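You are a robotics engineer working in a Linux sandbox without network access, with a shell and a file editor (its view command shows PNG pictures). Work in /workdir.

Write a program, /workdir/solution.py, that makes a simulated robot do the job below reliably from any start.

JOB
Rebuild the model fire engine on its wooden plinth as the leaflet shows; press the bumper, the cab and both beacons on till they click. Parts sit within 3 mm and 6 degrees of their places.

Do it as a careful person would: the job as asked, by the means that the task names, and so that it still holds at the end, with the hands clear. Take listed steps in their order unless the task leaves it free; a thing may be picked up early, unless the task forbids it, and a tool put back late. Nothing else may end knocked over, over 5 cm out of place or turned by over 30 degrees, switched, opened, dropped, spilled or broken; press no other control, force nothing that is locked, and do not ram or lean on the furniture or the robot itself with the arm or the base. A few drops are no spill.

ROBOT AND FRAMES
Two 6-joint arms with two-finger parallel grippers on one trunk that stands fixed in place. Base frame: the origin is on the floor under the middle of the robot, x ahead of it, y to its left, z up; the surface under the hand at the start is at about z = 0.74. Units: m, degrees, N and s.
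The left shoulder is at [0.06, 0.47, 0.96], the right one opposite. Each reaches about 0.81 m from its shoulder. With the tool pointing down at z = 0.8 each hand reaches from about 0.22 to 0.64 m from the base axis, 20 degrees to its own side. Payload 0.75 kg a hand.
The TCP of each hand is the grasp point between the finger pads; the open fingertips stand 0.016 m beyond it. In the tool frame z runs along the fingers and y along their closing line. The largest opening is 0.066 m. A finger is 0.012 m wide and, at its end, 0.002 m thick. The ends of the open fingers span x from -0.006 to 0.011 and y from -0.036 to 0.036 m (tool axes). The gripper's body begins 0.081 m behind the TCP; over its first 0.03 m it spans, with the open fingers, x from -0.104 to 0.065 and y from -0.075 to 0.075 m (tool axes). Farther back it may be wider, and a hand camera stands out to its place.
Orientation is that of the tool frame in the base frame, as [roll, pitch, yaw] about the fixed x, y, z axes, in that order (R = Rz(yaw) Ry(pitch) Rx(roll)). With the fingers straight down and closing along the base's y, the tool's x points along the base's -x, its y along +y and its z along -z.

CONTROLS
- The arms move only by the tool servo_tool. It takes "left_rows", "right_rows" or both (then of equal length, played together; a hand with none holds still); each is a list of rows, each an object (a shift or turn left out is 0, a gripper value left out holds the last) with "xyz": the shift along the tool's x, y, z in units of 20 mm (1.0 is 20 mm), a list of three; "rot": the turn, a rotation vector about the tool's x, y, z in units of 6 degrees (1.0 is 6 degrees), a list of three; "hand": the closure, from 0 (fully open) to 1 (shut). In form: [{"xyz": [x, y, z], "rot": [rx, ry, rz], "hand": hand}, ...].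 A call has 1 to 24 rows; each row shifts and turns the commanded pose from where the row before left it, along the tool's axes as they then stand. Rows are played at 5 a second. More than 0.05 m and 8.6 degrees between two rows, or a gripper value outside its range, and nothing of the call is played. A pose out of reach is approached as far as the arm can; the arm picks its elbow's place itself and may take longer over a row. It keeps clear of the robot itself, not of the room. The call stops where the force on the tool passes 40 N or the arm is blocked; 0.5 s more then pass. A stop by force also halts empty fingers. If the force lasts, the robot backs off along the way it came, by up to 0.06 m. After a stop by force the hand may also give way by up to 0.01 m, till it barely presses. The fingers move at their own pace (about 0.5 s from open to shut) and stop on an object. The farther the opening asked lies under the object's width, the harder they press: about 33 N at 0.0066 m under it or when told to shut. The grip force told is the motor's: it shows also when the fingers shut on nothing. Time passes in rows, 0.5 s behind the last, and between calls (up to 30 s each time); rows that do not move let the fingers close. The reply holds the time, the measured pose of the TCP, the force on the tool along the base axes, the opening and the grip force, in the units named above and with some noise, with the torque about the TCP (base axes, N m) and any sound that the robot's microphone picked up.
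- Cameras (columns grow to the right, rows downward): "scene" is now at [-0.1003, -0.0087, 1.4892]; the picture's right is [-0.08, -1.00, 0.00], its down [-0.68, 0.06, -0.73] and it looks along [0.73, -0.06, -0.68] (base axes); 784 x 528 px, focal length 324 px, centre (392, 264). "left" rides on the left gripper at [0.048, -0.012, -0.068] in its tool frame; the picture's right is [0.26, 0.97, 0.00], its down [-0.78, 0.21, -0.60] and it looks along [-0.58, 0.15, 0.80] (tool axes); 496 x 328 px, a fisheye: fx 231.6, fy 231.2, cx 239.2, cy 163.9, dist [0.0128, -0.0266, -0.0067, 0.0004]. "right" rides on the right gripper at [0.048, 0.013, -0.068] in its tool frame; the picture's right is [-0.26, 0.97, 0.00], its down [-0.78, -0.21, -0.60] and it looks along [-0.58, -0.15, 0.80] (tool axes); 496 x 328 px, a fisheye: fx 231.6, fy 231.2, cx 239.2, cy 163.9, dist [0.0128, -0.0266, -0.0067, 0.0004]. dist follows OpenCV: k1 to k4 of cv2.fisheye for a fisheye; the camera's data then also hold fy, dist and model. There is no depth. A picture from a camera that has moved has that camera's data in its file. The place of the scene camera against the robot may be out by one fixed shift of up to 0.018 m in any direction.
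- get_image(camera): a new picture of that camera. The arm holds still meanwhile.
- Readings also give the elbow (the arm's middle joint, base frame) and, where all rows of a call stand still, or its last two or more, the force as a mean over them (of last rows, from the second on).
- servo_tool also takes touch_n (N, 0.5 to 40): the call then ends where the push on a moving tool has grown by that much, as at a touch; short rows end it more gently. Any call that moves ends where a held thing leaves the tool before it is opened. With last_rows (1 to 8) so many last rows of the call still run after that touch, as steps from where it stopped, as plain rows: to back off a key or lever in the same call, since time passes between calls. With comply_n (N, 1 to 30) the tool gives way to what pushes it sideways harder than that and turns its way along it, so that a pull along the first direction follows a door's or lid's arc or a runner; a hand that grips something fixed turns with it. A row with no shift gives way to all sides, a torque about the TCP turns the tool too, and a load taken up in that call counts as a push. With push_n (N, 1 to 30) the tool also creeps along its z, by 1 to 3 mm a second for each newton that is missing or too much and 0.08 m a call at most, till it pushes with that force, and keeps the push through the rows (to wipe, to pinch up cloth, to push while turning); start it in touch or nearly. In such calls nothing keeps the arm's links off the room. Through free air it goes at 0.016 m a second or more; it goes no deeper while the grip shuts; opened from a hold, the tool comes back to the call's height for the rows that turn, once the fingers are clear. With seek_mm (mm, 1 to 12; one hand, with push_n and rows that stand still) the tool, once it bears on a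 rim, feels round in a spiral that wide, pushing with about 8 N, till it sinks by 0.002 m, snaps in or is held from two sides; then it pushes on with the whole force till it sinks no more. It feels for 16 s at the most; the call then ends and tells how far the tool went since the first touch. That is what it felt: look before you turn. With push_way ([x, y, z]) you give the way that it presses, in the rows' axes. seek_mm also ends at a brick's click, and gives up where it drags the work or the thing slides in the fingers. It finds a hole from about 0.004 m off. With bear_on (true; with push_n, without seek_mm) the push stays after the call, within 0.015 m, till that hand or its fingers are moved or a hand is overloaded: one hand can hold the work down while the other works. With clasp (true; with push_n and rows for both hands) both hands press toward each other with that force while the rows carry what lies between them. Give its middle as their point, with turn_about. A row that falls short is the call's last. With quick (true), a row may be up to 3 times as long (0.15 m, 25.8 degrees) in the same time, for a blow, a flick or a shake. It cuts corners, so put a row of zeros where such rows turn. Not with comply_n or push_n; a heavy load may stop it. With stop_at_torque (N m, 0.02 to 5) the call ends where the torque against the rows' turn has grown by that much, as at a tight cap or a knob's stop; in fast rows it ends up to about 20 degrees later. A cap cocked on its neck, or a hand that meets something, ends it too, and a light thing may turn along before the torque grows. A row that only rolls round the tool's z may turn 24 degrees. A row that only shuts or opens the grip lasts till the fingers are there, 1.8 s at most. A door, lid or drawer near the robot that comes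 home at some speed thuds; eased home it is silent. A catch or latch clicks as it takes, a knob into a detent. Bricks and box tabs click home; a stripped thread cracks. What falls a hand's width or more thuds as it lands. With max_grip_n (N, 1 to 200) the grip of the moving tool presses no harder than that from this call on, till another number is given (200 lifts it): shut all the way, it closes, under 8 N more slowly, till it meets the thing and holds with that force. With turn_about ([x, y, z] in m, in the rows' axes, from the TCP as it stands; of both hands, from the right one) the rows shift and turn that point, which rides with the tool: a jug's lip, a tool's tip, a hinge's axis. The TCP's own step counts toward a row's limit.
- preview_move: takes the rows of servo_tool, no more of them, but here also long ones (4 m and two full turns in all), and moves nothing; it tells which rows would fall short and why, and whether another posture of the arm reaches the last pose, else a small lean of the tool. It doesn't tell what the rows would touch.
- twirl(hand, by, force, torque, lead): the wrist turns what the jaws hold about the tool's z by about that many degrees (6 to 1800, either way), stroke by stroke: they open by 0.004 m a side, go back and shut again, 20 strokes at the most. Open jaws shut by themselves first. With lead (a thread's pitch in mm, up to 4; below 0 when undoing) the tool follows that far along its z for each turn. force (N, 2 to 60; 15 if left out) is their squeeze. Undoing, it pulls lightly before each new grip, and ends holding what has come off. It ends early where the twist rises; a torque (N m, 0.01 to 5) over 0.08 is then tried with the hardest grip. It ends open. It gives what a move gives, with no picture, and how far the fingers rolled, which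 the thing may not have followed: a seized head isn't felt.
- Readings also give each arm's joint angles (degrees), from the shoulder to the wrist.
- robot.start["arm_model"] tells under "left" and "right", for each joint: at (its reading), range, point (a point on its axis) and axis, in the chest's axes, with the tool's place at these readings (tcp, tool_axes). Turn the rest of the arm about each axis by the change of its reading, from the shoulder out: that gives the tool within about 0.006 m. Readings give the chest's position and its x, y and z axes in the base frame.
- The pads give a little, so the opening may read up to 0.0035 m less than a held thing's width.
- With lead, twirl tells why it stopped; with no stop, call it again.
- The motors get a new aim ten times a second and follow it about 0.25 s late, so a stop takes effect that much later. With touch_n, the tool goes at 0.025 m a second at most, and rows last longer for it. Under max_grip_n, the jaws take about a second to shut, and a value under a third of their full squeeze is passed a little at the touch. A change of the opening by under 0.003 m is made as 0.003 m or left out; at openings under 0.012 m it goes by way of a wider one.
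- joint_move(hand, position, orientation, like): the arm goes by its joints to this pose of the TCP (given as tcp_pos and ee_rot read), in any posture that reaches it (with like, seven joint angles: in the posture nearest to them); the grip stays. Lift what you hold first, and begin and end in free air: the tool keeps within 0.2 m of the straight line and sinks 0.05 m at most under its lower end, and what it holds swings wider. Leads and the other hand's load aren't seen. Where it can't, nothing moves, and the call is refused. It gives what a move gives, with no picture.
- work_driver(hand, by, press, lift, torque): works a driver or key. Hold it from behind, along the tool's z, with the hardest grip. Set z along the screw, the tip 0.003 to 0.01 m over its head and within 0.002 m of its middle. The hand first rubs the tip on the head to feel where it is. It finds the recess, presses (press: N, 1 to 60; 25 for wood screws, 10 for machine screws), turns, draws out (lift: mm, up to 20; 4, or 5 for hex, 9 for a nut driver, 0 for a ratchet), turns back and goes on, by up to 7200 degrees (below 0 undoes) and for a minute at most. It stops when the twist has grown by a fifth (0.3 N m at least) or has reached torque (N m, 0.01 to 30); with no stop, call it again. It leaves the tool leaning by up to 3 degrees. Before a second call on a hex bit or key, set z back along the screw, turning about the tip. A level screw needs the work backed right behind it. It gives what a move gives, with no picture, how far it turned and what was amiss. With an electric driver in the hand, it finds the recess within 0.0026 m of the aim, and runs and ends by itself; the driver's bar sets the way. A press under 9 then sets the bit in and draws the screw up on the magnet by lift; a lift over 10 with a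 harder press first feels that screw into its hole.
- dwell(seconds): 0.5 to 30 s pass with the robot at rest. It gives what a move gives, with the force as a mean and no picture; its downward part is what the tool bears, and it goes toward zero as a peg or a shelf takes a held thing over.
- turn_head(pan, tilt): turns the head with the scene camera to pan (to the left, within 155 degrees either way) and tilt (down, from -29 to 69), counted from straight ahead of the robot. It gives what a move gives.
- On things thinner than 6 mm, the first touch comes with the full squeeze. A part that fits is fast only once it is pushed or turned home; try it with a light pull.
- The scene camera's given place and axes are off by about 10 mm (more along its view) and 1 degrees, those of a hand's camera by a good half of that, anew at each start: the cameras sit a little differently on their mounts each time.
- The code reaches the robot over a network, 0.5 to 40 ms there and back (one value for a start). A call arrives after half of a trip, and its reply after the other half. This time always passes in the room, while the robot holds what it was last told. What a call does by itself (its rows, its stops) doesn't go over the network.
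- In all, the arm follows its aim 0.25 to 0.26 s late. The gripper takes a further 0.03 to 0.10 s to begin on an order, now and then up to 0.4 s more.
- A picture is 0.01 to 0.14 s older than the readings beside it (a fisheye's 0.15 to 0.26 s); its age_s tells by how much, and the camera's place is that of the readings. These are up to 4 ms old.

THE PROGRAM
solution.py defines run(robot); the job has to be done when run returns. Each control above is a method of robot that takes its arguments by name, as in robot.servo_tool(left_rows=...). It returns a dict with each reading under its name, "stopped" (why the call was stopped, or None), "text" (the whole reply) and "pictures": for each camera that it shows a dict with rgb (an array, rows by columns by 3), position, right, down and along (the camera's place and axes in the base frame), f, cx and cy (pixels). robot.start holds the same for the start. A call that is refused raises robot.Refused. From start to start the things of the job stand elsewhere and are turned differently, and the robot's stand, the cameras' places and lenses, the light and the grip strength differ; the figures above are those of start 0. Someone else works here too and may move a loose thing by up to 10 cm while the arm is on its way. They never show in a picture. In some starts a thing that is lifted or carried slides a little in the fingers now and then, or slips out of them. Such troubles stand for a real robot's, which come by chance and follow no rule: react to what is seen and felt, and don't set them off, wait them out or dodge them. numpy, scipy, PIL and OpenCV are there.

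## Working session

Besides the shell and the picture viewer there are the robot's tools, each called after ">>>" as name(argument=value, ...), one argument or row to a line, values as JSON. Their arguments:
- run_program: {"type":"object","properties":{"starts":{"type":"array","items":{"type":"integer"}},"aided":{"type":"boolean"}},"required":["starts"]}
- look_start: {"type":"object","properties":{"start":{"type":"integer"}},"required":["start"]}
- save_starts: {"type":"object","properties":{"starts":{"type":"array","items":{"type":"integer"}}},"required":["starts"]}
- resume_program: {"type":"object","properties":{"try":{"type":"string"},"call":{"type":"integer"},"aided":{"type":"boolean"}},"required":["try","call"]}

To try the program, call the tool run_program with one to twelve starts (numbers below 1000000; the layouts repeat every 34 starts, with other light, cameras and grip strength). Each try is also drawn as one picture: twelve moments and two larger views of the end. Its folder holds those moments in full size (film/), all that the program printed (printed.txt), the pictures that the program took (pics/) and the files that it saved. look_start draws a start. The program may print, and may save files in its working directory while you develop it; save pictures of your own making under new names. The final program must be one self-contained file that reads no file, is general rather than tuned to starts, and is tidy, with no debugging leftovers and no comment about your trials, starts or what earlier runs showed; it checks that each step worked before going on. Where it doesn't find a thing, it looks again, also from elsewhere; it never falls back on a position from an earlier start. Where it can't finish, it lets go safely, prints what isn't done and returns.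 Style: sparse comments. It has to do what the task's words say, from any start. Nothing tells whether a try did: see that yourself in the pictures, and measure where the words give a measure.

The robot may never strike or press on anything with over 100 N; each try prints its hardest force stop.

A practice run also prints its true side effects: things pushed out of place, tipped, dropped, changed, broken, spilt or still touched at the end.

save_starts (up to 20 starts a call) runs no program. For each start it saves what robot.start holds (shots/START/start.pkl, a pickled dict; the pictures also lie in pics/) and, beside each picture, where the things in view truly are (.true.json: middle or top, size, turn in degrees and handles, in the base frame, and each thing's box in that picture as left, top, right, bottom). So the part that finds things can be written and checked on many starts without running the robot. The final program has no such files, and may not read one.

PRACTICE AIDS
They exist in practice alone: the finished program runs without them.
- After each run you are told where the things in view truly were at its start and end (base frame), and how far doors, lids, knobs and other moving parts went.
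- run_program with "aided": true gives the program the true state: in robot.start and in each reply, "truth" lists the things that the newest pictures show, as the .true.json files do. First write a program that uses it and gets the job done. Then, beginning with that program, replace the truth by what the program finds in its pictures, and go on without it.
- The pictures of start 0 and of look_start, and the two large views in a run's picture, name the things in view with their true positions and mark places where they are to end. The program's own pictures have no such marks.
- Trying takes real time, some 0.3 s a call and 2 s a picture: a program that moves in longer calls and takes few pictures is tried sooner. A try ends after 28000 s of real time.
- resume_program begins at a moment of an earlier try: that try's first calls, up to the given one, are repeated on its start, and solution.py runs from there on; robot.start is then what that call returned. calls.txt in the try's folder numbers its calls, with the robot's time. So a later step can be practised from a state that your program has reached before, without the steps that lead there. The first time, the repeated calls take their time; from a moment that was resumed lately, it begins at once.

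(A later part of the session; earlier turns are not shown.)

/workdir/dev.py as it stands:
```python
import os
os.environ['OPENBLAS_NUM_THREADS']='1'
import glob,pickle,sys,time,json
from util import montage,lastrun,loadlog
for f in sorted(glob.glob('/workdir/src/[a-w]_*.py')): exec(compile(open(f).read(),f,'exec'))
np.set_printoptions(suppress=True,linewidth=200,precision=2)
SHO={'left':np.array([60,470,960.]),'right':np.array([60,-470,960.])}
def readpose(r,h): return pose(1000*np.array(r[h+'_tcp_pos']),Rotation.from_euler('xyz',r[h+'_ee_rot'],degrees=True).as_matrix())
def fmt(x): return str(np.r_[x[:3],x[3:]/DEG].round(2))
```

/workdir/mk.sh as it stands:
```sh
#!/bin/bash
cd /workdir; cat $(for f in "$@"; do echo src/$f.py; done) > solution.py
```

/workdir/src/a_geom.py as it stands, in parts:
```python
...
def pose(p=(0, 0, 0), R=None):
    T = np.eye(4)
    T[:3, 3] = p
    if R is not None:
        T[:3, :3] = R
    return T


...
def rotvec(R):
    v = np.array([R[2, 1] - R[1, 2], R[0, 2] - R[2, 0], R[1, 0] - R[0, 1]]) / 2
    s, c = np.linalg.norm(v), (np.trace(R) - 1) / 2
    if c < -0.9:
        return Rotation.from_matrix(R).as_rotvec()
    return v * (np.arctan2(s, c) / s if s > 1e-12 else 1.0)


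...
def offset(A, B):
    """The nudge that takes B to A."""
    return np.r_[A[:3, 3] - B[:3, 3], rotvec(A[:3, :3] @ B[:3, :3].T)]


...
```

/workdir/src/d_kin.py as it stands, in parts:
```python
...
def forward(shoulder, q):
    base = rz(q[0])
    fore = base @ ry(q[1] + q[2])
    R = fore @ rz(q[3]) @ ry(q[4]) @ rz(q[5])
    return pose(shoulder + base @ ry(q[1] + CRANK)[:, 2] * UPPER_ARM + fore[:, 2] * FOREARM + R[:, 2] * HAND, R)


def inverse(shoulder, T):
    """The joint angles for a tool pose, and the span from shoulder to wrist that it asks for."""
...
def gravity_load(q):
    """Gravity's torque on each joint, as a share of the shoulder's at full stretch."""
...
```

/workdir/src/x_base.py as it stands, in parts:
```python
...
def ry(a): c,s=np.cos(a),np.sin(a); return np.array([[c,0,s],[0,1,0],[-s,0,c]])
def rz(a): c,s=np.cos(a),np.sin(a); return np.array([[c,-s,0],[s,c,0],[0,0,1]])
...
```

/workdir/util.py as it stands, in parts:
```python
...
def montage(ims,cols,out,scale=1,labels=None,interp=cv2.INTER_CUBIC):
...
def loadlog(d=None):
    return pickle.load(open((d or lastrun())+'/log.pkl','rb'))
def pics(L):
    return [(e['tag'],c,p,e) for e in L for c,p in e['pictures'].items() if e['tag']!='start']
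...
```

View /workdir/v/a.png

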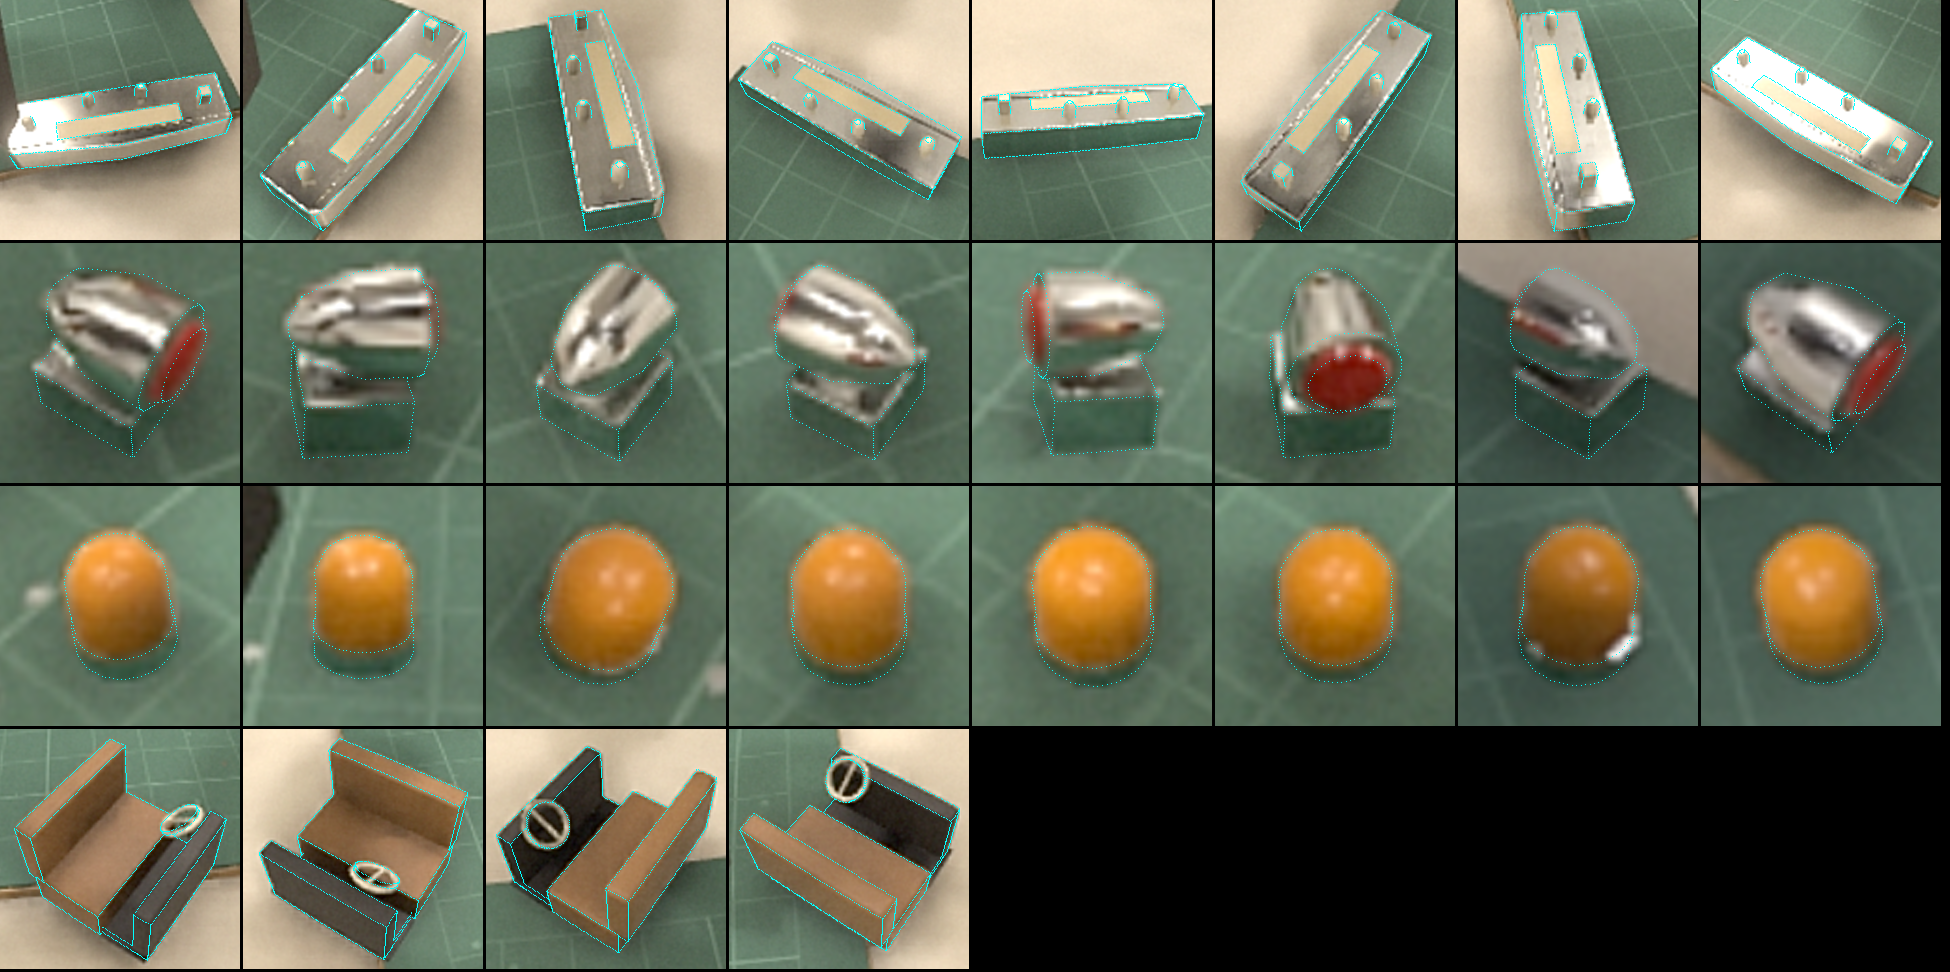

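```bash
cd /workdir; python - <<'E'
from util import *
L=loadlog('runs/006_start21'); P=pics(L)
ims=[(255*np.clip(P[i][2]['rgb'][20:290,70:410][::-1,::-1]/255*1.1,0,1)**.9).astype(np.uint8) for i in (6,3,0,12,11,17)]
montage(ims,3,'v/a.png',1.9,labels=[P[i][0] for i in (6,3,0,12,11,17)])
E
ls runs/004_start0/pics | head -40
```

```text
000_left.json
000_left.png
000_right.json
000_right.png
000_scene.json
000_scene.png
007_left.json
007_left.png
009_left.json
009_left.png
020_right.json
020_right.png
022_right.json
022_right.png
026_right.json
026_right.png
028_scene.json
028_scene.png
```

View /workdir/v/a.png

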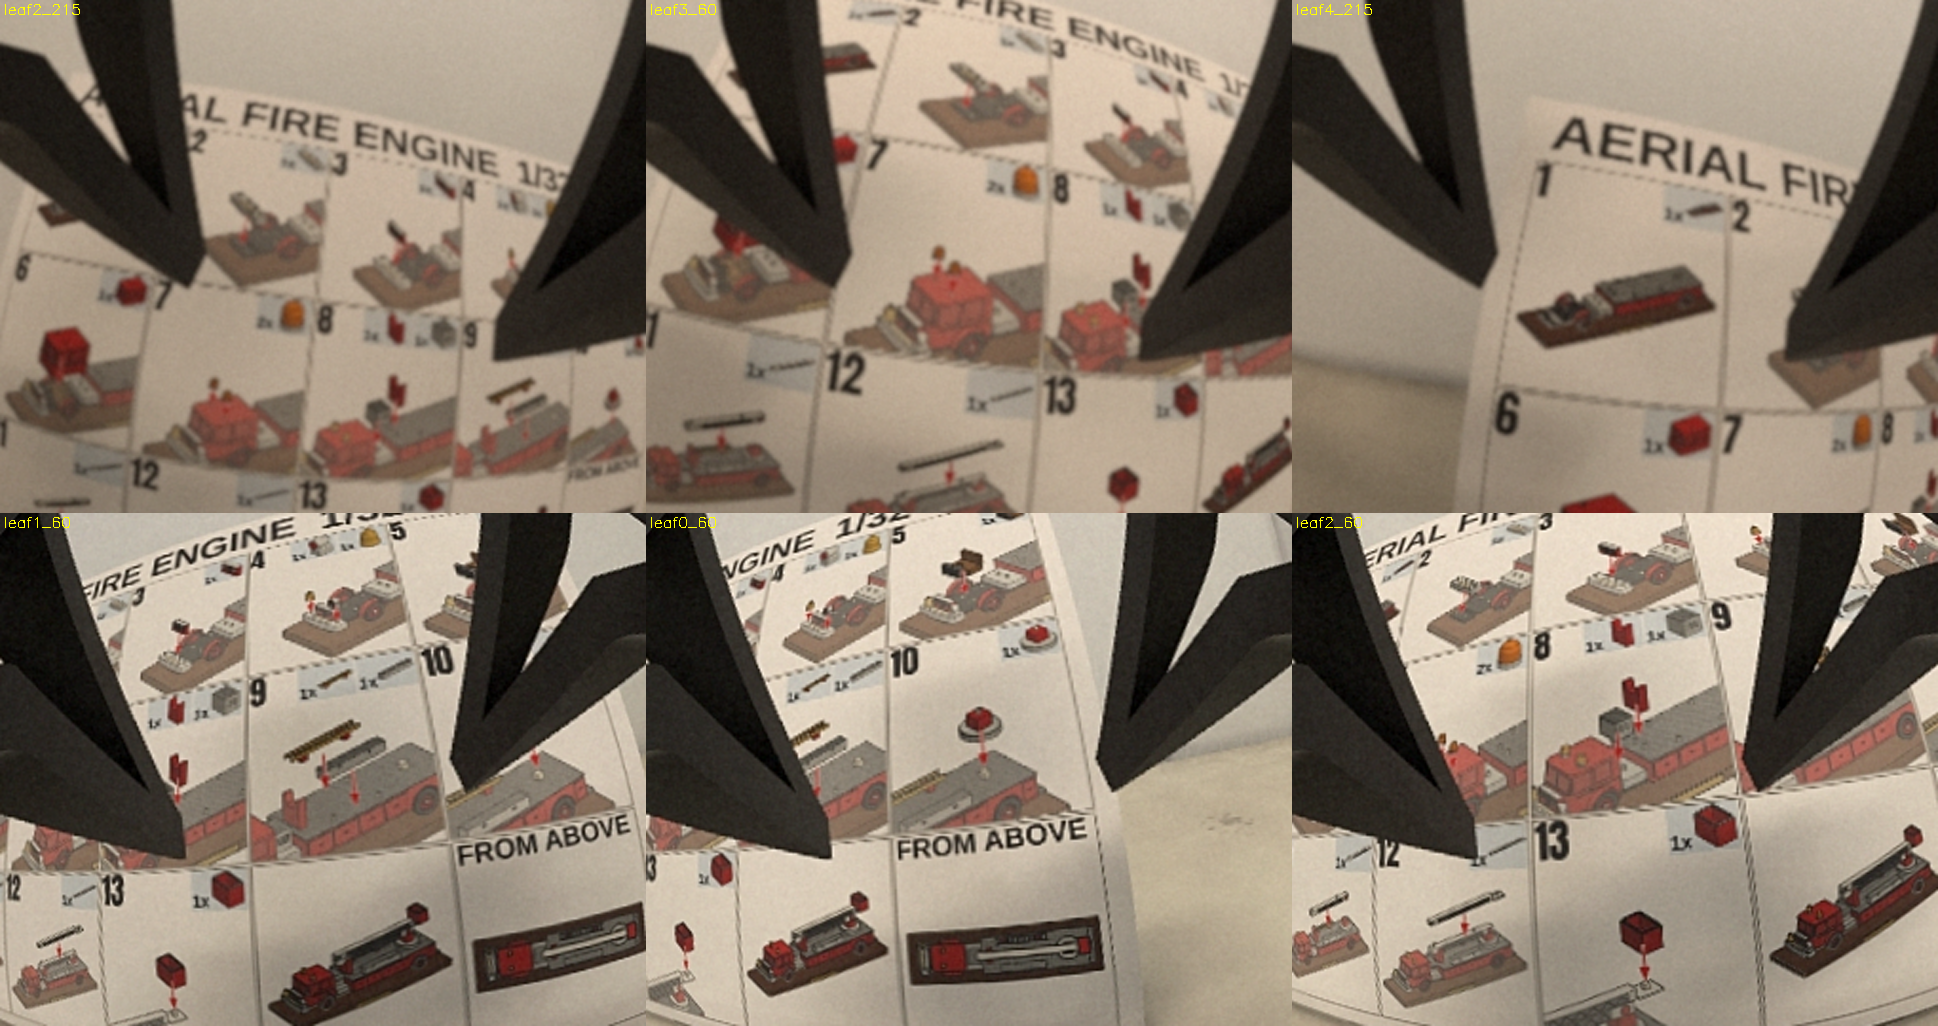

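```bash
cd /workdir; cat > t1.py <<'E'
from dev import *
def jac(q):
    T=forward(np.zeros(3),q); return np.array([offset(forward(np.zeros(3),q+d),T) for d in np.eye(6)*1e-5]).T*1e5
for run in ('008_start2','008_start8','008_start9'):
  L=loadlog('runs/'+run)
  for h in SHO:
    X=[]
    for e in L:
        if 'time' in e and e['tag'].startswith('fric'):
            p,R=e['cmd'][h]; qc=inverse(SHO[h],pose(p*1000,R))[0]; q=inverse(SHO[h],readpose(e,h))[0]
            if abs(q[0])<.6 and q[2]>1.3 and p[2]>.99: continue
            J=jac(q); tau=J[:3].T@np.array(e[h+'_force'])/1000+J[3:].T@np.array(e[h+'_wrist_torque'])
            X.append(np.r_[(q-qc)/DEG,tau,gravity_load(q)])
    X=np.array(X); out=[]
    for j in range(6):
        A=np.c_[X[:,j],X[:,12+j],np.ones(len(X))]; c=np.linalg.lstsq(A,X[:,6+j],rcond=None)[0]
        out.append('K%.2f g%.2f c%.2f r%.2f|'%(*c,np.std(A@c-X[:,6+j])))
    print(run,h[0],*out)
L=loadlog('runs/008_start8'); h='left'
for e in L[3:34]:
    if 'time' in e:
        p,R=e['cmd'][h]; qc=inverse(SHO[h],pose(p*1000,R))[0]; q=inverse(SHO[h],readpose(e,h))[0]
        print(e['tag'],e['time'],(q-qc)/DEG,e[h+'_tcp_pos'],e[h+'_ee_rot'])
print({k:v for k,v in L[5]['pictures']['left'].items() if k!='rgb'}); print(L[4]['text'])
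E
python t1.py
```

```text
008_start2 l K-1.49 g0.00 c-0.02 r0.64| K-0.78 g1.41 c-0.40 r0.65| K6.61 g20.43 c-8.30 r3.01| K0.13 g1.06 c0.03 r0.16| K6.73 g-8.41 c-1.12 r2.43| K0.08 g0.00 c-0.01 r0.07|
008_start2 r K2.34 g0.00 c-0.01 r0.59| K-0.61 g2.22 c-0.84 r0.63| K3.77 g22.05 c-8.32 r3.67| K0.33 g1.25 c0.07 r0.18| K5.27 g16.99 c-2.05 r2.57| K0.12 g0.00 c0.01 r0.06|
008_start8 l K-1.17 g0.00 c0.22 r0.55| K-0.49 g1.37 c-0.28 r0.79| K5.75 g21.82 c-8.86 r2.54| K0.13 g1.77 c0.06 r0.14| K6.59 g-60.64 c-0.63 r2.79| K0.06 g0.00 c-0.01 r0.07|
008_start8 r K1.54 g0.00 c-0.07 r0.61| K-0.41 g1.20 c-0.27 r0.60| K3.11 g16.05 c-6.24 r3.00| K0.13 g4.12 c-0.01 r0.13| K4.31 g19.16 c-1.83 r2.72| K-0.00 g0.00 c-0.01 r0.05|
008_start9 l K-1.54 g0.00 c-0.04 r0.48| K-0.76 g1.23 c-0.31 r0.81| K4.42 g1.01 c-0.69 r3.55| K0.03 g2.62 c-0.01 r0.16| K5.29 g70.63 c-1.50 r2.90| K0.08 g0.00 c-0.02 r0.06|
008_start9 r K1.38 g0.00 c-0.01 r0.68| K-0.72 g1.54 c-0.39 r0.62| K5.06 g5.18 c-2.03 r2.90| K0.19 g0.89 c0.01 r0.19| K7.28 g-38.70 c-1.44 r3.20| K0.12 g0.00 c0.00 r0.06|
 6.0 [ 0.24 -0.89  1.4  -0.81 -0.65  0.15] [0.496, 0.3502, 0.9005] [-179.2, -9.8, 160.2]
grip 7.2 [ 0.2  -0.73  1.19 -0.8  -0.6   0.21] [0.4966, 0.3497, 0.9002] [-179.2, -9.8, 160.1]
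grip 8.5 [ 0.2  -0.73  1.19 -0.8  -0.6   0.21] [0.4966, 0.3497, 0.9002] [-179.2, -9.8, 160.1]
grip 9.8 [ 0.19 -0.7   1.16 -0.8  -0.6   0.2 ] [0.4967, 0.3496, 0.9001] [-179.2, -9.8, 160.1]
grip 11.0 [ 0.19 -0.7   1.17 -0.8  -0.62  0.2 ] [0.4967, 0.3496, 0.9] [-179.2, -9.8, 160.1]
grip 12.6 [ 0.18 -0.67  1.13 -0.81 -0.6   0.19] [0.4968, 0.3495, 0.9] [-179.2, -9.8, 160.1]
grip 13.7 [ 0.19 -0.65  1.1  -0.81 -0.58  0.19] [0.4969, 0.3495, 0.9] [-179.2, -9.8, 160.1]
grip 15.2 [ 0.19 -0.64  1.07 -0.8  -0.57  0.2 ] [0.497, 0.3495, 0.9] [-179.2, -9.8, 160.1]
 17.2 [ 0.52  0.63 -0.01 -0.9  -0.07  1.27] [0.2995, 0.3502, 0.8771] [-179.6, -0.8, 179.8]
pre 17.9 [-0.05 -0.89  0.99 -0.17 -0.04  0.21] [0.3035, 0.322, 0.8793] [-176.4, 1.3, -178.2]
fric-1_0 18.9 [-0.09  0.52  0.02 -0.92 -0.9   0.49] [0.3007, 0.3464, 0.8775] [-179.2, 0.0, -180.0]
pre 19.6 [-0.39  0.44 -0.17 -0.89 -0.59 -0.12] [0.2903, 0.3742, 0.88] [177.4, -1.8, 178.5]
fric1_1 20.7 [ 0.47 -0.52  0.45 -0.9   0.17  1.02] [0.2973, 0.351, 0.8806] [-179.4, -0.4, 180.0]
pre 21.6 [ 0.46 -0.79  0.51 -0.55  0.23  1.15] [0.3062, 0.3222, 0.8809] [-176.1, 1.3, -178.4]
fric-1_1 22.8 [ 0.03  0.28 -0.26 -1.08 -0.1   0.49] [0.3003, 0.3467, 0.8798] [-179.2, -0.3, -179.8]
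pre 23.5 [-0.27  0.52 -0.63 -1.05 -0.17  0.21] [0.2917, 0.3737, 0.8815] [177.5, -1.9, 178.4]
fric1_0 24.4 [ 0.4  -0.54  0.37 -0.62  0.27  0.88] [0.2977, 0.3513, 0.881] [-179.6, -0.3, 179.9]
 28.0 [ 0.07 -0.32  0.02 -0.03  0.08 -0.22] [0.3004, 0.1002, 0.8824] [179.9, 0.2, 90.3]
pre 28.7 [-0.04 -0.23 -0.04  0.53  0.61  0.11] [0.2825, 0.0683, 0.8759] [-179.4, 3.4, 91.0]
fric-1_0 29.6 [ 0.16  1.2  -0.59 -0.32 -0.31 -0.1 ] [0.3017, 0.0978, 0.8735] [-179.6, -0.1, 90.4]
pre 30.4 [ 0.1   1.18 -0.45 -0.3  -0.44 -0.06] [0.3165, 0.1325, 0.8798] [180.0, -4.1, 89.0]
fric1_1 31.5 [ 0.24 -0.4   0.32  0.43 -0.05  0.25] [0.3021, 0.1027, 0.8816] [179.6, -0.1, 89.8]
{'position': array([0.46, 0.35, 0.98]), 'right': array([0.09, 1.  , 0.03]), 'down': array([ 0.89, -0.09,  0.45]), 'along': array([ 0.45, -0.01, -0.89]), 'f': 231.6, 'cx': 239.2, 'cy': 163.9, 'fy': 231.2, 'dist': array([ 0.01, -0.03, -0.01,  0.  ]), 'model': 'fisheye', 'age_s': 0.2}
time: 7.2
left_tcp_pos: [0.4966, 0.3497, 0.9002]
left_ee_rot: [-179.2, -9.8, 160.1]
left_force: [-12.9, 4.4, -1.4]
left_mean force: [-13.96, 3.92, -1.07]
left_wrist_torque: [-0.06, -0.37, 0.0]
left_gripper_width: 0.066
left_grasp_force: 0.0
left_joint angles: [15.4, 30.1, 0.0, 77.8, 0.0, 82.0, -4.5]
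left_elbow: [0.255, 0.4159, 1.1898]
right_tcp_pos: [0.3, -0.4467, 0.999]
right_ee_rot: [179.7, -0.4, -179.8]
right_force: [7.2, 1.4, 2.1]
right_mean force: [8.06, 1.18, 2.27]
right_wrist_torque: [0.05, 0.21, 0.01]
right_gripper_width: 0.066
right_grasp_force: 0.0
right_joint angles: [5.3, -20.8, 0.0, 122.9, 0.4, 78.3, 4.9]
right_elbow: [0.0089, -0.4751, 1.2622]
left joints allow a turn about the tool's z of: [170.0, -180.0]
chest position: [-0.0, -0.0001, 0.96]
chest axes: [[1.0, 0.0, 0.0], [0.0, 1.0, 0.0], [0.0, 0.0, 1.0]]
head pan, tilt: [5.3, 44.7]
```

```bash
cd /workdir; cat > src/x5.py <<'E'
import pickle
SHO={'left':np.array([60,470,960.]),'right':np.array([60,-470,960.])}
def readpose(r,h): return pose(1000*np.array(r[h+'_tcp_pos']),Rotation.from_euler('xyz',r[h+'_ee_rot'],degrees=True).as_matrix())
def run(robot):
    log=[]; rng=np.random.default_rng(1); cmd={}
    def play(h,qs,tag):
        rows=[]
        for q in qs:
            T=forward(SHO[h],q); d=inv(cmd[h])@T; cmd[h]=T
            rows.append({'xyz':(d[:3,3]/20).tolist(),'rot':(rotvec(d[:3,:3])/DEG/6).tolist()})
        r=robot.servo_tool(**{h+'_rows':rows}); m=inverse(SHO[h],readpose(r,h))[0]
        log.append(dict(h=h,tag=tag,cmd=q,q=m,t=r['time'],F=r[h+'_force'],M=r[h+'_wrist_torque'],J=r[h+'_joint angles'],stopped=r['stopped'])); return m
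    for h,sg in (('left',1),('right',-1)):
        T=pose([300,450*sg,1000],ry(np.pi)); r=robot.joint_move(hand=h,position=(T[:3,3]/1000).tolist(),orientation=[180,0,180]); cmd[h]=T; print(r['text'][:400])
    B=np.array([.19,.9,.6,.4,.33,.2])*DEG; S=np.array([0,.5,-.23,0,.17,0])*DEG
    for h,sg in (('left',1),('right',-1)):
        for p,hd,l in (([300,350,900],0,0),([330,100,900],-90,0),([420,0,930],-50,-20),([480,100,930],-40,0),([500,0,930],-90,-30),([450,150,930],90,20),([550,400,900],0,10),([620,400,900],0,-25),([400,300,900],45,25)):
            T=pose(np.array(p)*[1,sg,1],rz(hd*sg*DEG)@ry(np.pi-l*DEG)); q,span=inverse(SHO[h],T)
            if span>590: print('far',p); continue
            q0=inverse(SHO[h],cmd[h])[0]; n=int(np.abs(q-q0).max()/DEG/3.5)+2; s=rng.choice([-1,1],6)
            Q=[q0+(q-s*2*DEG-q0)*(i+1)/n for i in range(n)]
            for i in range(0,n,24): play(h,Q[i:i+24],'go')
            for d in (1,-1):
                c=q-S+d*s*B
                if d<0: play(h,[q+s*2*DEG+s*B]*2,'go')
                play(h,[c-d*s*a*DEG for a in (1.2,.7,.35,.12,0)],'slow'); log[-1]['s']=d*s
                for a in (.05,.1,.3,0,.05):
                    c=c+d*s*a*DEG; m=play(h,[c],'step%g'%a); log[-1]['s']=d*s
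                play(h,[m-S],'centre'); play(h,[m-S]*8,'wait'); play(h,[c+d*s*.1*DEG],'resume'); log[-1]['s']=d*s
        q0=inverse(SHO[h],cmd[h])[0]; q=inverse(SHO[h],pose([300,450*sg,1000],ry(np.pi)))[0]
        play(h,[q0+(q-q0)*(i+1)/24 for i in range(24)],'go')
    pickle.dump(log,open('log.pkl','wb'))
E
./mk.sh a_geom d_kin x5
```

```text
(no output)
```

>>> run_program(
  starts=[2,8,17],
  aided=true,
)

```text
start 2: the program ran to its end; ended at 299 s after 250 calls; force stops 0; side effects: none; picture: runs/009_start2/film.png
truly, at the start (base frame, m): fire engine chassis middle [0.511, -0.047, 0.784], turned -90.0 degrees; headlight panel middle [0.711, 0.176, 0.749], turned 1.0 degrees; brass bell middle [0.552, 0.232, 0.756], turned 147.0 degrees; siren middle [0.597, 0.186, 0.758], turned 79.0 degrees; cab interior middle [0.333, 0.152, 0.765], turned 57.0 degrees; engine cover middle [0.306, 0.258, 0.761], turned -113.0 degrees; tool locker middle [0.633, -0.387, 0.752], turned -148.0 degrees; yellow ladder middle [0.524, -0.31, 0.755], turned 142.0 degrees; boom cradle middle [0.512, -0.462, 0.767], turned 147.0 degrees; boom turret middle [0.374, -0.297, 0.764], turned 57.0 degrees; main boom middle [0.401, -0.052, 0.758], turned -88.0 degrees; basket boom middle [0.324, -0.12, 0.754], turned 93.0 degrees; rescue basket middle [0.387, -0.364, 0.76], turned 71.0 degrees; front bumper middle [0.629, 0.289, 0.753], turned 25.0 degrees; fire engine cab middle [0.418, 0.376, 0.778], turned 40.0 degrees; amber beacon middle [0.34, 0.329, 0.755], turned -50.0 degrees
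truly, at the end (base frame, m): fire engine chassis middle [0.511, -0.047, 0.784], turned -90.0 degrees; headlight panel middle [0.711, 0.176, 0.749], turned 1.0 degrees; brass bell middle [0.552, 0.232, 0.756], turned 147.0 degrees; siren middle [0.597, 0.186, 0.758], turned 79.0 degrees; cab interior middle [0.333, 0.152, 0.765], turned 57.0 degrees; engine cover middle [0.306, 0.258, 0.761], turned -113.0 degrees; tool locker middle [0.633, -0.387, 0.752], turned -148.0 degrees; yellow ladder middle [0.524, -0.31, 0.755], turned 142.0 degrees; boom cradle middle [0.512, -0.462, 0.767], turned 147.0 degrees; boom turret middle [0.374, -0.297, 0.764], turned 57.0 degrees; main boom middle [0.401, -0.052, 0.758], turned -88.0 degrees; basket boom middle [0.324, -0.12, 0.754], turned 93.0 degrees; rescue basket middle [0.387, -0.364, 0.76], turned 71.0 degrees; front bumper middle [0.629, 0.289, 0.753], turned 25.0 degrees; fire engine cab middle [0.418, 0.376, 0.778], turned 40.0 degrees; amber beacon middle [0.34, 0.329, 0.755], turned -50.0 degrees
time: 1.8
left_tcp_pos: [0.2998, 0.4494, 0.997]
left_ee_rot: [179.9, -0.9, 179.8]
left_force: [9.0, -1.4, 3.0]
left_wrist_torque: [-0.05, 0.37, 0.04]
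left_gripper_width: 0.066
left_grasp_force: 0.1
left_joint angles: [4.9, -20.4, 0.0, 123.0, 0.0, 78.4, 4.6]
left_elbow: [0.0111, 0.4742, 1.2619]
right_tcp_pos: [0.4075, -0.3092, 1.0626]
right_ee_rot: [-179.6, -0.7, -179.8]
right_force: [4.3, 1.5, 2.6
time: 3.3
left_tcp_pos: [0.2995, 0.4494, 0.9966]
left_ee_rot: [179.9, -1.0, 179.7]
left_force: [8.8, -0.6, 3.1]
left_wrist_torque: [-0.04, 0.35, 0.04]
left_gripper_width: 0.066
left_grasp_force: 0.1
left_joint angles: [4.9, -20.4, 0.0, 123.1, 0.0, 78.3, 4.6]
left_elbow: [0.0111, 0.4742, 1.2619]
right_tcp_pos: [0.3008, -0.4494, 0.9963]
right_ee_rot: [-179.9, -0.9, -179.9]
right_force: [9.1, 0.5, 2.
far [420, 0, 930]
far [500, 0, 930]
far [620, 400, 900]
far [420, 0, 930]
far [500, 0, 930]
far [620, 400, 900]

start 8: the program ran to its end; ended at 304 s after 250 calls; force stops 0; side effects: none; picture: runs/009_start8/film.png
truly, at the start (base frame, m): fire engine chassis middle [0.505, -0.054, 0.784], turned -91.0 degrees; headlight panel middle [0.678, 0.242, 0.749], turned -12.0 degrees; brass bell middle [0.509, 0.285, 0.756], turned -63.0 degrees; siren middle [0.504, 0.247, 0.758], turned -115.0 degrees; cab interior middle [0.571, 0.396, 0.763], turned -92.0 degrees; engine cover middle [0.387, 0.396, 0.759], turned -130.0 degrees; tool locker middle [0.478, -0.31, 0.755], turned -9.0 degrees; yellow ladder middle [0.65, -0.392, 0.747], turned -162.0 degrees; boom cradle middle [0.309, -0.329, 0.767], turned 71.0 degrees; boom turret middle [0.459, -0.456, 0.764], turned -5.0 degrees; main boom middle [0.395, -0.058, 0.758], turned -88.0 degrees; basket boom middle [0.325, -0.067, 0.754], turned -90.0 degrees; rescue basket middle [0.355, -0.403, 0.76], turned 40.0 degrees; front bumper middle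 [0.575, 0.3, 0.756], turned 91.0 degrees; fire engine cab middle [0.438, 0.284, 0.778], turned 108.0 degrees; amber beacon middle [0.338, 0.215, 0.755], turned -151.0 degrees
truly, at the end (base frame, m): fire engine chassis middle [0.505, -0.054, 0.784], turned -91.0 degrees; headlight panel middle [0.678, 0.242, 0.749], turned -12.0 degrees; siren middle [0.504, 0.247, 0.758], turned -115.0 degrees; cab interior middle [0.571, 0.396, 0.763], turned -92.0 degrees; engine cover middle [0.387, 0.396, 0.759], turned -130.0 degrees; tool locker middle [0.478, -0.31, 0.755], turned -9.0 degrees; yellow ladder middle [0.65, -0.392, 0.747], turned -162.0 degrees; boom cradle middle [0.309, -0.329, 0.767], turned 71.0 degrees; boom turret middle [0.459, -0.456, 0.764], turned -5.0 degrees; main boom middle [0.395, -0.058, 0.758], turned -88.0 degrees; basket boom middle [0.325, -0.067, 0.754], turned -90.0 degrees; rescue basket middle [0.355, -0.403, 0.76], turned 40.0 degrees; front bumper middle [0.575, 0.3, 0.756], turned 91.0 degrees; fire engine cab middle [0.438, 0.284, 0.778], turned 108.0 degrees; amber beacon middle [0.338, 0.215, 0.755], turned -151.0 degrees; amber beacon middle [0.358, 0.184, 0.755], turned -42.0 degrees
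time: 1.8
left_tcp_pos: [0.3003, 0.4495, 0.9962]
left_ee_rot: [179.9, -1.2, -179.8]
left_force: [8.8, -1.9, 3.4]
left_wrist_torque: [0.03, 0.36, 0.02]
left_gripper_width: 0.066
left_grasp_force: 0.0
left_joint angles: [4.9, -20.1, 0.0, 122.8, 0.0, 78.5, 5.0]
left_elbow: [0.013, 0.4739, 1.2619]
right_tcp_pos: [0.3886, -0.3179, 1.0508]
right_ee_rot: [-179.8, -0.7, -179.9]
right_force: [0.4, 0.5, 0.1
time: 3.2
left_tcp_pos: [0.2995, 0.4497, 0.9961]
left_ee_rot: [179.9, -1.2, -179.8]
left_force: [8.8, -1.8, 2.4]
left_wrist_torque: [0.07, 0.32, 0.03]
left_gripper_width: 0.066
left_grasp_force: 0.0
left_joint angles: [4.9, -20.2, 0.0, 123.0, 0.0, 78.5, 5.0]
left_elbow: [0.0121, 0.4739, 1.262]
right_tcp_pos: [0.3004, -0.4485, 0.9963]
right_ee_rot: [-180.0, -1.0, -179.9]
right_force: [8.4, 1.1, 3.6
far [420, 0, 930]
far [500, 0, 930]
far [620, 400, 900]
far [420, 0, 930]
far [500, 0, 930]
far [620, 400, 900]

start 17: the program ran to its end; ended at 303 s after 250 calls; force stops 0; side effects: none; picture: runs/009_start17/film.png
truly, at the start (base frame, m): fire engine chassis middle [0.496, -0.051, 0.784], turned -91.0 degrees; headlight panel middle [0.583, 0.07, 0.757], turned 174.0 degrees; brass bell middle [0.619, 0.224, 0.748], turned 51.0 degrees; siren middle [0.513, 0.247, 0.758], turned -147.0 degrees; cab interior middle [0.501, 0.389, 0.765], turned -41.0 degrees; engine cover middle [0.283, 0.103, 0.761], turned -58.0 degrees; tool locker middle [0.49, -0.43, 0.755], turned -161.0 degrees; yellow ladder middle [0.596, -0.361, 0.752], turned 116.0 degrees; boom cradle middle [0.415, -0.318, 0.767], turned 38.0 degrees; boom turret middle [0.319, -0.392, 0.764], turned -58.0 degrees; main boom middle [0.386, -0.055, 0.758], turned -88.0 degrees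; basket boom middle [0.408, 0.194, 0.754], turned 172.0 degrees; rescue basket middle [0.326, -0.27, 0.76], turned -135.0 degrees; front bumper middle [0.592, 0.338, 0.756], turned 174.0 degrees; fire engine cab middle [0.38, 0.308, 0.778], turned -49.0 degrees; amber beacon middle [0.337, 0.101, 0.755], turned -82.0 degrees
truly, at the end (base frame, m): fire engine chassis middle [0.496, -0.051, 0.784], turned -91.0 degrees; headlight panel middle [0.583, 0.07, 0.757], turned 174.0 degrees; siren middle [0.513, 0.247, 0.758], turned -147.0 degrees; cab interior middle [0.501, 0.389, 0.765], turned -41.0 degrees; engine cover middle [0.283, 0.103, 0.761], turned -58.0 degrees; tool locker middle [0.49, -0.43, 0.755], turned -161.0 degrees; yellow ladder middle [0.596, -0.361, 0.752], turned 116.0 degrees; boom cradle middle [0.415, -0.318, 0.767], turned 38.0 degrees; boom turret middle [0.319, -0.392, 0.764], turned -58.0 degrees; main boom middle [0.386, -0.055, 0.758], turned -88.0 degrees; basket boom middle [0.408, 0.194, 0.754], turned 172.0 degrees; rescue basket middle [0.326, -0.27, 0.76], turned -135.0 degrees; front bumper middle [0.592, 0.338, 0.756], turned 174.0 degrees; fire engine cab middle [0.38, 0.308, 0.778], turned -49.0 degrees
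time: 1.4
left_tcp_pos: [0.3016, 0.4501, 0.9967]
left_ee_rot: [-179.9, -0.9, 180.0]
left_force: [10.0, -1.2, 1.0]
left_wrist_torque: [-0.14, -0.28, 0.0]
left_gripper_width: 0.066
left_grasp_force: 0.2
left_joint angles: [4.6, -20.1, 0.0, 122.8, 0.2, 78.3, 4.5]
left_elbow: [0.013, 0.4739, 1.262]
right_tcp_pos: [0.3849, -0.3672, 1.0465]
right_ee_rot: [-179.8, -0.7, 180.0]
right_force: [3.4, 1.7, 1.7
time: 2.6
left_tcp_pos: [0.3006, 0.4501, 0.9963]
left_ee_rot: [-179.9, -1.0, 180.0]
left_force: [8.7, 1.1, 1.1]
left_wrist_torque: [-0.15, -0.22, 0.02]
left_gripper_width: 0.066
left_grasp_force: 0.1
left_joint angles: [4.6, -20.2, 0.0, 122.9, 0.2, 78.3, 4.5]
left_elbow: [0.012, 0.4739, 1.2618]
right_tcp_pos: [0.3006, -0.4489, 0.9972]
right_ee_rot: [180.0, -1.1, -180.0]
right_force: [8.7, 1.0, 2.7
far [420, 0, 930]
far [500, 0, 930]
far [620, 400, 900]
far [420, 0, 930]
far [500, 0, 930]
far [620, 400, 900]
```

```bash
cd /workdir; cat > t1.py <<'E'
from dev import *
def jac(q):
    T=forward(np.zeros(3),q); return np.array([offset(forward(np.zeros(3),q+d),T) for d in np.eye(6)*1e-5]).T*1e5
LL=[loadlog('runs/009_start%d'%s) for s in (2,8,17)]
L=LL[0]; k=0
for a,e in zip(L,L[1:]):
    if e['tag']=='go': continue
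    k+=1
    if 54<k<=72: print(e['tag'].ljust(8),e.get('s',''),'off',(e['q']-e['cmd'])/DEG,'moved',(e['q']-a['q'])/DEG)
for L in LL:
  for h in SHO:
    E=[e for e in L if e['h']==h and 's' in e]; out=[]; o2=[]
    for j in range(6):
        ld=np.array([gravity_load(e['q'])[j] for e in E]); s=np.array([e['s'][j] for e in E]); y=np.array([(e['q']-e['cmd'])[j] for e in E])/DEG
        A=np.c_[np.ones(len(E)),ld,-s,-s*np.abs(ld)]
        if j not in(1,2): A=A[:,[0,2]]
        c=np.linalg.lstsq(A,y,rcond=None)[0]; out.append('%s %.2f|'%(c,np.std(A@c-y)))
        tau=np.array([(jac(e['q'])[:3].T@np.array(e['F'])/1000+jac(e['q'])[3:].T@np.array(e['M']))[j] for e in E])
        A=np.c_[y,np.ones(len(E)),ld]; c=np.linalg.lstsq(A,tau,rcond=None)[0]; o2.append('%s %.2f|'%(c,np.std(A@c-tau)))
    print(h[0],*out)
    if L is LL[0]: print('   K',*o2)
for j in (1,2):
  print([(round(gravity_load(a['q'])[j],2),round((a['q']-a['cmd']+b['q']-b['cmd'])[j]/DEG/2,2),round(abs(a['q']-a['cmd']-b['q']+b['cmd'])[j]/DEG/2,2)) for a,b in zip(*[iter([e for e in LL[0] if e['tag']=='step0.3'])]*2)].__repr__().replace('np.float64',''))
E
python t1.py
```

```text
slow     [-1 -1  1  1  1  1] off [ 0.24  1.96  0.32 -0.25 -0.46 -0.36] moved [-2.01 -2.64  2.93  2.22  1.92  1.95]
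step0.05 [-1 -1  1  1  1  1] off [ 0.27  1.99  0.28 -0.36 -0.43 -0.16] moved [-0.02 -0.02  0.01 -0.07  0.08  0.25]
step0.1  [-1 -1  1  1  1  1] off [ 0.21  2.07  0.17 -0.1  -0.01  0.02] moved [-0.16 -0.02 -0.01  0.37  0.53  0.28]
step0.3  [-1 -1  1  1  1  1] off [ 0.24  2.11  0.06 -0.38 -0.1  -0.23] moved [-0.26 -0.27  0.19  0.02  0.2   0.05]
step0    [-1 -1  1  1  1  1] off [ 0.12  1.98  0.29 -0.29 -0.15 -0.17] moved [-0.13 -0.13  0.23  0.09 -0.04  0.06]
step0.05 [-1 -1  1  1  1  1] off [ 0.17  1.81  0.56 -0.35 -0.3  -0.24] moved [-0.   -0.22  0.32 -0.01 -0.1  -0.03]
centre    off [ 0.01  0.46  0.53 -0.08 -0.32  0.09] moved [ 0.01 -0.04  0.76 -0.08 -0.49  0.09]
wait      off [-0.01  0.42  0.74 -0.02 -0.41  0.03] moved [-0.02 -0.04  0.21  0.06 -0.09 -0.06]
resume   [-1 -1  1  1  1  1] off [ 0.14  1.86  0.76 -0.35 -0.28  0.14] moved [-0.11  0.02 -0.67  0.12  0.69  0.45]
slow     [ 1  1 -1 -1 -1 -1] off [-0.21  0.33  0.87  0.15  0.23  0.4 ] moved [ 2.18  1.6  -2.25 -2.4  -2.45 -1.62]
step0.05 [ 1  1 -1 -1 -1 -1] off [-0.22  0.37  0.81  0.14 -0.36  0.02] moved [ 0.04  0.08 -0.1  -0.06 -0.65 -0.44]
step0.1  [ 1  1 -1 -1 -1 -1] off [-0.27  0.27  0.91  0.23 -0.25  0.06] moved [ 0.05  0.   -0.01 -0.01  0.02 -0.05]
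step0.3  [ 1  1 -1 -1 -1 -1] off [-0.1   0.17  1.17  0.11 -0.12  0.05] moved [ 0.48  0.2  -0.04 -0.42 -0.17 -0.32]
step0    [ 1  1 -1 -1 -1 -1] off [-0.09  0.3   1.08  0.18 -0.1   0.06] moved [ 0.01  0.13 -0.09  0.07  0.03  0.01]
step0.05 [ 1  1 -1 -1 -1 -1] off [-0.14  0.3   1.05  0.23 -0.01  0.11] moved [-0.    0.04 -0.08  0.    0.04  0.01]
centre    off [-0.02  0.46  0.51 -0.05 -0.2  -0.01] moved [-0.02 -0.04  0.74 -0.05 -0.37 -0.01]
wait      off [-0.01  0.54  0.52 -0.05 -0.15 -0.01] moved [ 0.02  0.08  0.01  0.    0.05 -0.01]
resume   [ 1  1 -1 -1 -1 -1] off [-0.17  0.4   1.05  0.17 -0.29  0.14] moved [ 0.08  0.16 -0.85 -0.11 -0.06 -0.06]
l [0.04 0.14] 0.08| [0.02 1.29 0.16 0.75] 0.15| [-0.07  1.32  1.31 -2.38] 0.23| [-0.04  0.17] 0.14| [0.05 0.14] 0.21| [0.03 0.11] 0.15|
   K [-0.14  0.01  0.  ] 0.54| [ 0.38 -0.2   0.6 ] 1.45| [ 5.88 -0.42 -5.06] 2.01| [ 0.57  0.01 -0.08] 0.21| [-3.09  0.19 35.  ] 2.30| [ 0.01 -0.    0.  ] 0.05|
r [-0.05  0.18] 0.09| [0.12 1.28 0.23 0.72] 0.18| [-0.74  2.9   1.88 -3.84] 0.26| [0.03 0.22] 0.14| [-0.08  0.24] 0.22| [-0.01  0.14] 0.12|
   K [-0.97 -0.05  0.  ] 0.43| [ 0.32  0.66 -0.83] 1.24| [  4.98   8.43 -26.52] 2.47| [ 0.08 -0.    0.8 ] 0.16| [ 0.69 -0.43  0.41] 2.57| [-0.01 -0.    0.  ] 0.05|
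l [0.01 0.17] 0.12| [0.13 1.16 0.21 0.75] 0.12| [-1.09  3.84  0.85 -1.43] 0.29| [0.01 0.16] 0.19| [0.01 0.22] 0.23| [0.01 0.14] 0.19|
r [-0.07  0.21] 0.09| [0.19 1.18 0.23 0.73] 0.11| [-1.09  3.71  0.44 -0.37] 0.21| [0.07 0.13] 0.16| [-0.03  0.13] 0.18| [-0.08  0.12] 0.20|
l [-0.02  0.19] 0.11| [0.03 1.37 0.03 0.91] 0.14| [ 0.76 -0.87  2.66 -5.75] 0.25| [0.03 0.2 ] 0.12| [0.12 0.17] 0.23| [-0.05  0.09] 0.18|
r [-0.04  0.14] 0.10| [0.41 0.89 0.29 0.55] 0.17| [-0.87  3.15  1.68 -3.43] 0.22| [0.08 0.13] 0.13| [-0.04  0.15] 0.18| [0.   0.16] 0.17|
[((0.41), (0.57), (0.33)), ((0.78), (1.04), (0.92)), ((0.97), (1.36), (0.74)), ((0.93), (1.14), (0.97)), ((0.8), (1.21), (0.82)), ((0.59), (0.7), (0.68)), ((0.4), (0.4), (0.52)), ((0.78), (1.12), (0.84)), ((0.97), (1.1), (0.96)), ((0.93), (1.34), (1.08)), ((0.8), (1.25), (0.79)), ((0.61), (1.04), (0.76))]
[((0.36), (0.31), (0.51)), ((0.41), (0.46), (0.57)), ((0.45), (0.45), (0.09)), ((0.42), (0.62), (0.55)), ((0.44), (0.19), (0.39)), ((0.38), (0.49), (0.38)), ((0.37), (0.49), (0.48)), ((0.42), (0.32), (0.24)), ((0.45), (0.8), (0.31)), ((0.43), (0.46), (0.61)), ((0.43), (0.43), (0.36)), ((0.37), (0.28), (0.55))]
```

```bash
cd /workdir; cat > t1.py <<'E'
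from dev import *
L=loadlog('runs/009_start2'); k=0
for a,e in zip(L,L[1:]):
    if e['tag']=='go': continue
    k+=1
    if 54<k<=72:
        T=forward(np.zeros(3),e['q']); C=forward(np.zeros(3),e['cmd'])
        print(e['tag'].ljust(8),e['t'],'cmd',e['cmd']/DEG,'q',e['q']/DEG,np.array(e['J'])[[0,1,3,4,5,6]],T[:3,3].round(1),e['F'],e['M'])
E
python t1.py
```

```text
slow     78.2 cmd [ -45.06   42.37   50.4    14.68  100.89 -133.74] q [ -44.82   44.33   50.72   14.43  100.43 -134.1 ] [ 44.8  44.4  50.6 -14.4 100.4 134. ] [ 388.2 -316.8  -40. ] [17.8, -16.7, -0.8] [-0.34, -0.11, -0.05]
step0.05 78.9 cmd [ -45.11   42.32   50.45   14.73  100.94 -133.69] q [ -44.85   44.31   50.73   14.37  100.5  -133.86] [ 44.9  44.4  50.7 -14.4 100.5 133.8] [ 387.7 -316.9  -39.9] [14.2, -13.7, -1.9] [-0.29, -0.2, -0.07]
step0.1  79.6 cmd [ -45.21   42.22   50.55   14.83  101.04 -133.59] q [ -45.01   44.29   50.72   14.73  101.03 -133.57] [ 45.   44.3  50.7 -14.7 101.  133.6] [ 386.4 -316.   -38.9] [8.1, -7.1, -3.3] [-0.35, -0.15, -0.05]
step0.3  80.4 cmd [ -45.51   41.92   50.85   15.13  101.34 -133.29] q [ -45.27   44.03   50.91   14.75  101.23 -133.52] [ 45.3  44.1  50.8 -14.7 101.2 133.4] [ 384.1 -316.9  -37.2] [17.3, -17.5, 0.2] [-0.06, 0.05, 0.01]
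step0    81.1 cmd [ -45.51   41.92   50.85   15.13  101.34 -133.29] q [ -45.4    43.9    51.14   14.84  101.19 -133.46] [ 45.4  43.9  51.1 -14.8 101.1 133.4] [ 383.2 -317.1  -37. ] [18.3, -18.1, 0.9] [0.15, 0.34, 0.12]
step0.05 81.8 cmd [ -45.56   41.87   50.9    15.18  101.39 -133.24] q [ -45.4    43.68   51.46   14.84  101.09 -133.49] [ 45.4  43.7  51.5 -14.8 101.  133.4] [ 382.7 -316.6  -36.6] [18.6, -18.5, 1.2] [0.18, 0.35, 0.09]
centre   82.5 cmd [ -45.4    43.18   51.69   14.84  100.92 -133.49] q [ -45.38   43.64   52.22   14.75  100.6  -133.4 ] [ 45.4  43.7  52.1 -14.8 100.6 133.4] [ 381.8 -315.8  -40. ] [6.6, -6.6, 3.4] [0.33, 0.16, 0.03]
wait     84.6 cmd [ -45.4    43.18   51.69   14.84  100.92 -133.49] q [ -45.41   43.6    52.43   14.81  100.51 -133.45] [ 45.4  43.7  52.3 -14.7 100.5 133.4] [ 381.5 -315.5  -40.6] [5.0, -5.6, 4.4] [0.27, 0.14, 0.04]
resume   85.3 cmd [ -45.66   41.77   51.     15.28  101.49 -133.14] q [ -45.52   43.63   51.76   14.93  101.2  -133.01] [ 45.5  43.7  51.7 -14.9 101.1 133. ] [ 381.2 -316.2  -37.2] [-1.3, 2.3, -6.6] [-0.37, -0.13, -0.11]
slow     87.8 cmd [ -44.68   44.17   49.2    13.88  100.23 -134.14] q [ -44.89   44.5    50.07   14.03  100.46 -133.74] [ 44.9  44.6  49.9 -14.  100.5 133.7] [ 388.4 -319.7  -39. ] [-13.8, 13.7, 0.0] [0.32, 0.16, 0.03]
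step0.05 88.5 cmd [ -44.63   44.22   49.15   13.83  100.18 -134.19] q [ -44.86   44.59   49.96   13.97   99.81 -134.18] [ 44.9  44.7  49.9 -13.9  99.8 134.1] [ 390.3 -321.3  -39.9] [-1.2, 0.5, 2.1] [0.16, 0.02, 0.03]
step0.1  89.2 cmd [ -44.53   44.32   49.05   13.73  100.08 -134.29] q [ -44.81   44.59   49.96   13.96   99.83 -134.23] [ 44.8  44.7  49.9 -13.9  99.8 134.2] [ 390.5 -321.   -39.9] [-11.3, 10.9, -0.9] [0.02, -0.15, -0.03]
step0.3  90.0 cmd [ -44.23   44.62   48.75   13.43   99.78 -134.59] q [ -44.33   44.79   49.92   13.54   99.66 -134.54] [ 44.3  44.9  49.8 -13.6  99.7 134.5] [ 392.6 -319.1  -42. ] [-12.4, 11.7, -1.9] [0.27, 0.11, 0.02]
step0    90.7 cmd [ -44.23   44.62   48.75   13.43   99.78 -134.59] q [ -44.33   44.92   49.83   13.61   99.68 -134.54] [ 44.3  45.   49.7 -13.5  99.7 134.5] [ 392.9 -319.   -42.7] [-14.1, 14.0, -1.0] [0.22, 0.06, 0.02]
step0.05 91.4 cmd [ -44.18   44.67   48.7    13.38   99.73 -134.64] q [ -44.33   44.97   49.75   13.61   99.72 -134.53] [ 44.3  45.   49.7 -13.5  99.7 134.5] [ 393.  -319.1  -42.7] [-10.9, 10.2, -0.7] [0.31, 0.19, 0.08]
centre   92.1 cmd [ -44.33   44.47   49.98   13.61   99.55 -134.53] q [ -44.35   44.92   50.49   13.56   99.35 -134.54] [ 44.3  45.1  50.2 -13.5  99.5 134.5] [ 391.7 -318.3  -45.9] [5.2, -5.0, 3.7] [0.14, 0.35, 0.07]
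wait     94.2 cmd [ -44.33   44.47   49.98   13.61   99.55 -134.53] q [ -44.33   45.     50.5    13.56   99.4  -134.54] [ 44.3  45.1  50.3 -13.5  99.4 134.5] [ 391.6 -318.   -46.6] [5.7, -3.9, 4.0] [0.16, 0.31, 0.09]
resume   94.9 cmd [ -44.08   44.77   48.6    13.28   99.63 -134.74] q [ -44.26   45.17   49.65   13.46   99.34 -134.61] [ 44.3  45.3  49.5 -13.4  99.4 134.6] [ 394.1 -320.   -44.5] [-16.2, 14.6, -3.2] [-0.23, -0.33, -0.12]
```

```bash
cd /workdir; python - <<'E'
s=open('src/x5.py').read()
i=s.index('    B=np.array')
s=s[:i]+'''    B=np.array([.25,.9,.55,.35,.35,.3])*DEG
    h='left'; q=inverse(SHO[h],pose([480,120,930],rz(-.7)@ry(np.pi)))[0]; q0=inverse(SHO[h],cmd[h])[0]
    play(h,[q0+(q-q0)*(i+1)/20 for i in range(20)],'go')
    S=np.array([0,1.27*gravity_load(q)[1],.45,0,0,0])*DEG
    c=q-S
    for d in (1,-1,1):
        for i in range(50 if d<0 else 40): c=c+d*B*.1; m=play(h,[c],'ramp')
    for d in (1,-1):
        for a in (.8,1,1.1,1.2,1.3,1.4,1.5,1.75,2,2.5):
            for k in range(3):
                c=m-S; play(h,[c],'rest'); m=play(h,[c+d*a*B,c],'pulse'); log[-1]['a']=a*d
    for k in range(24):
        t=m+rng.normal(size=6)*.3*DEG; c=t-S; n=(4,8,14)[k%3]
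        m=play(h,[c+B*(-1)**i*a for i,a in enumerate(np.linspace(2.5,1,n))]+[c],'dither'); log[-1]['a']=n
    pickle.dump(log,open('log.pkl','wb'))
'''
open('src/x6.py','w').write(s)
E
./mk.sh a_geom d_kin x6
```

```text
(no output)
```

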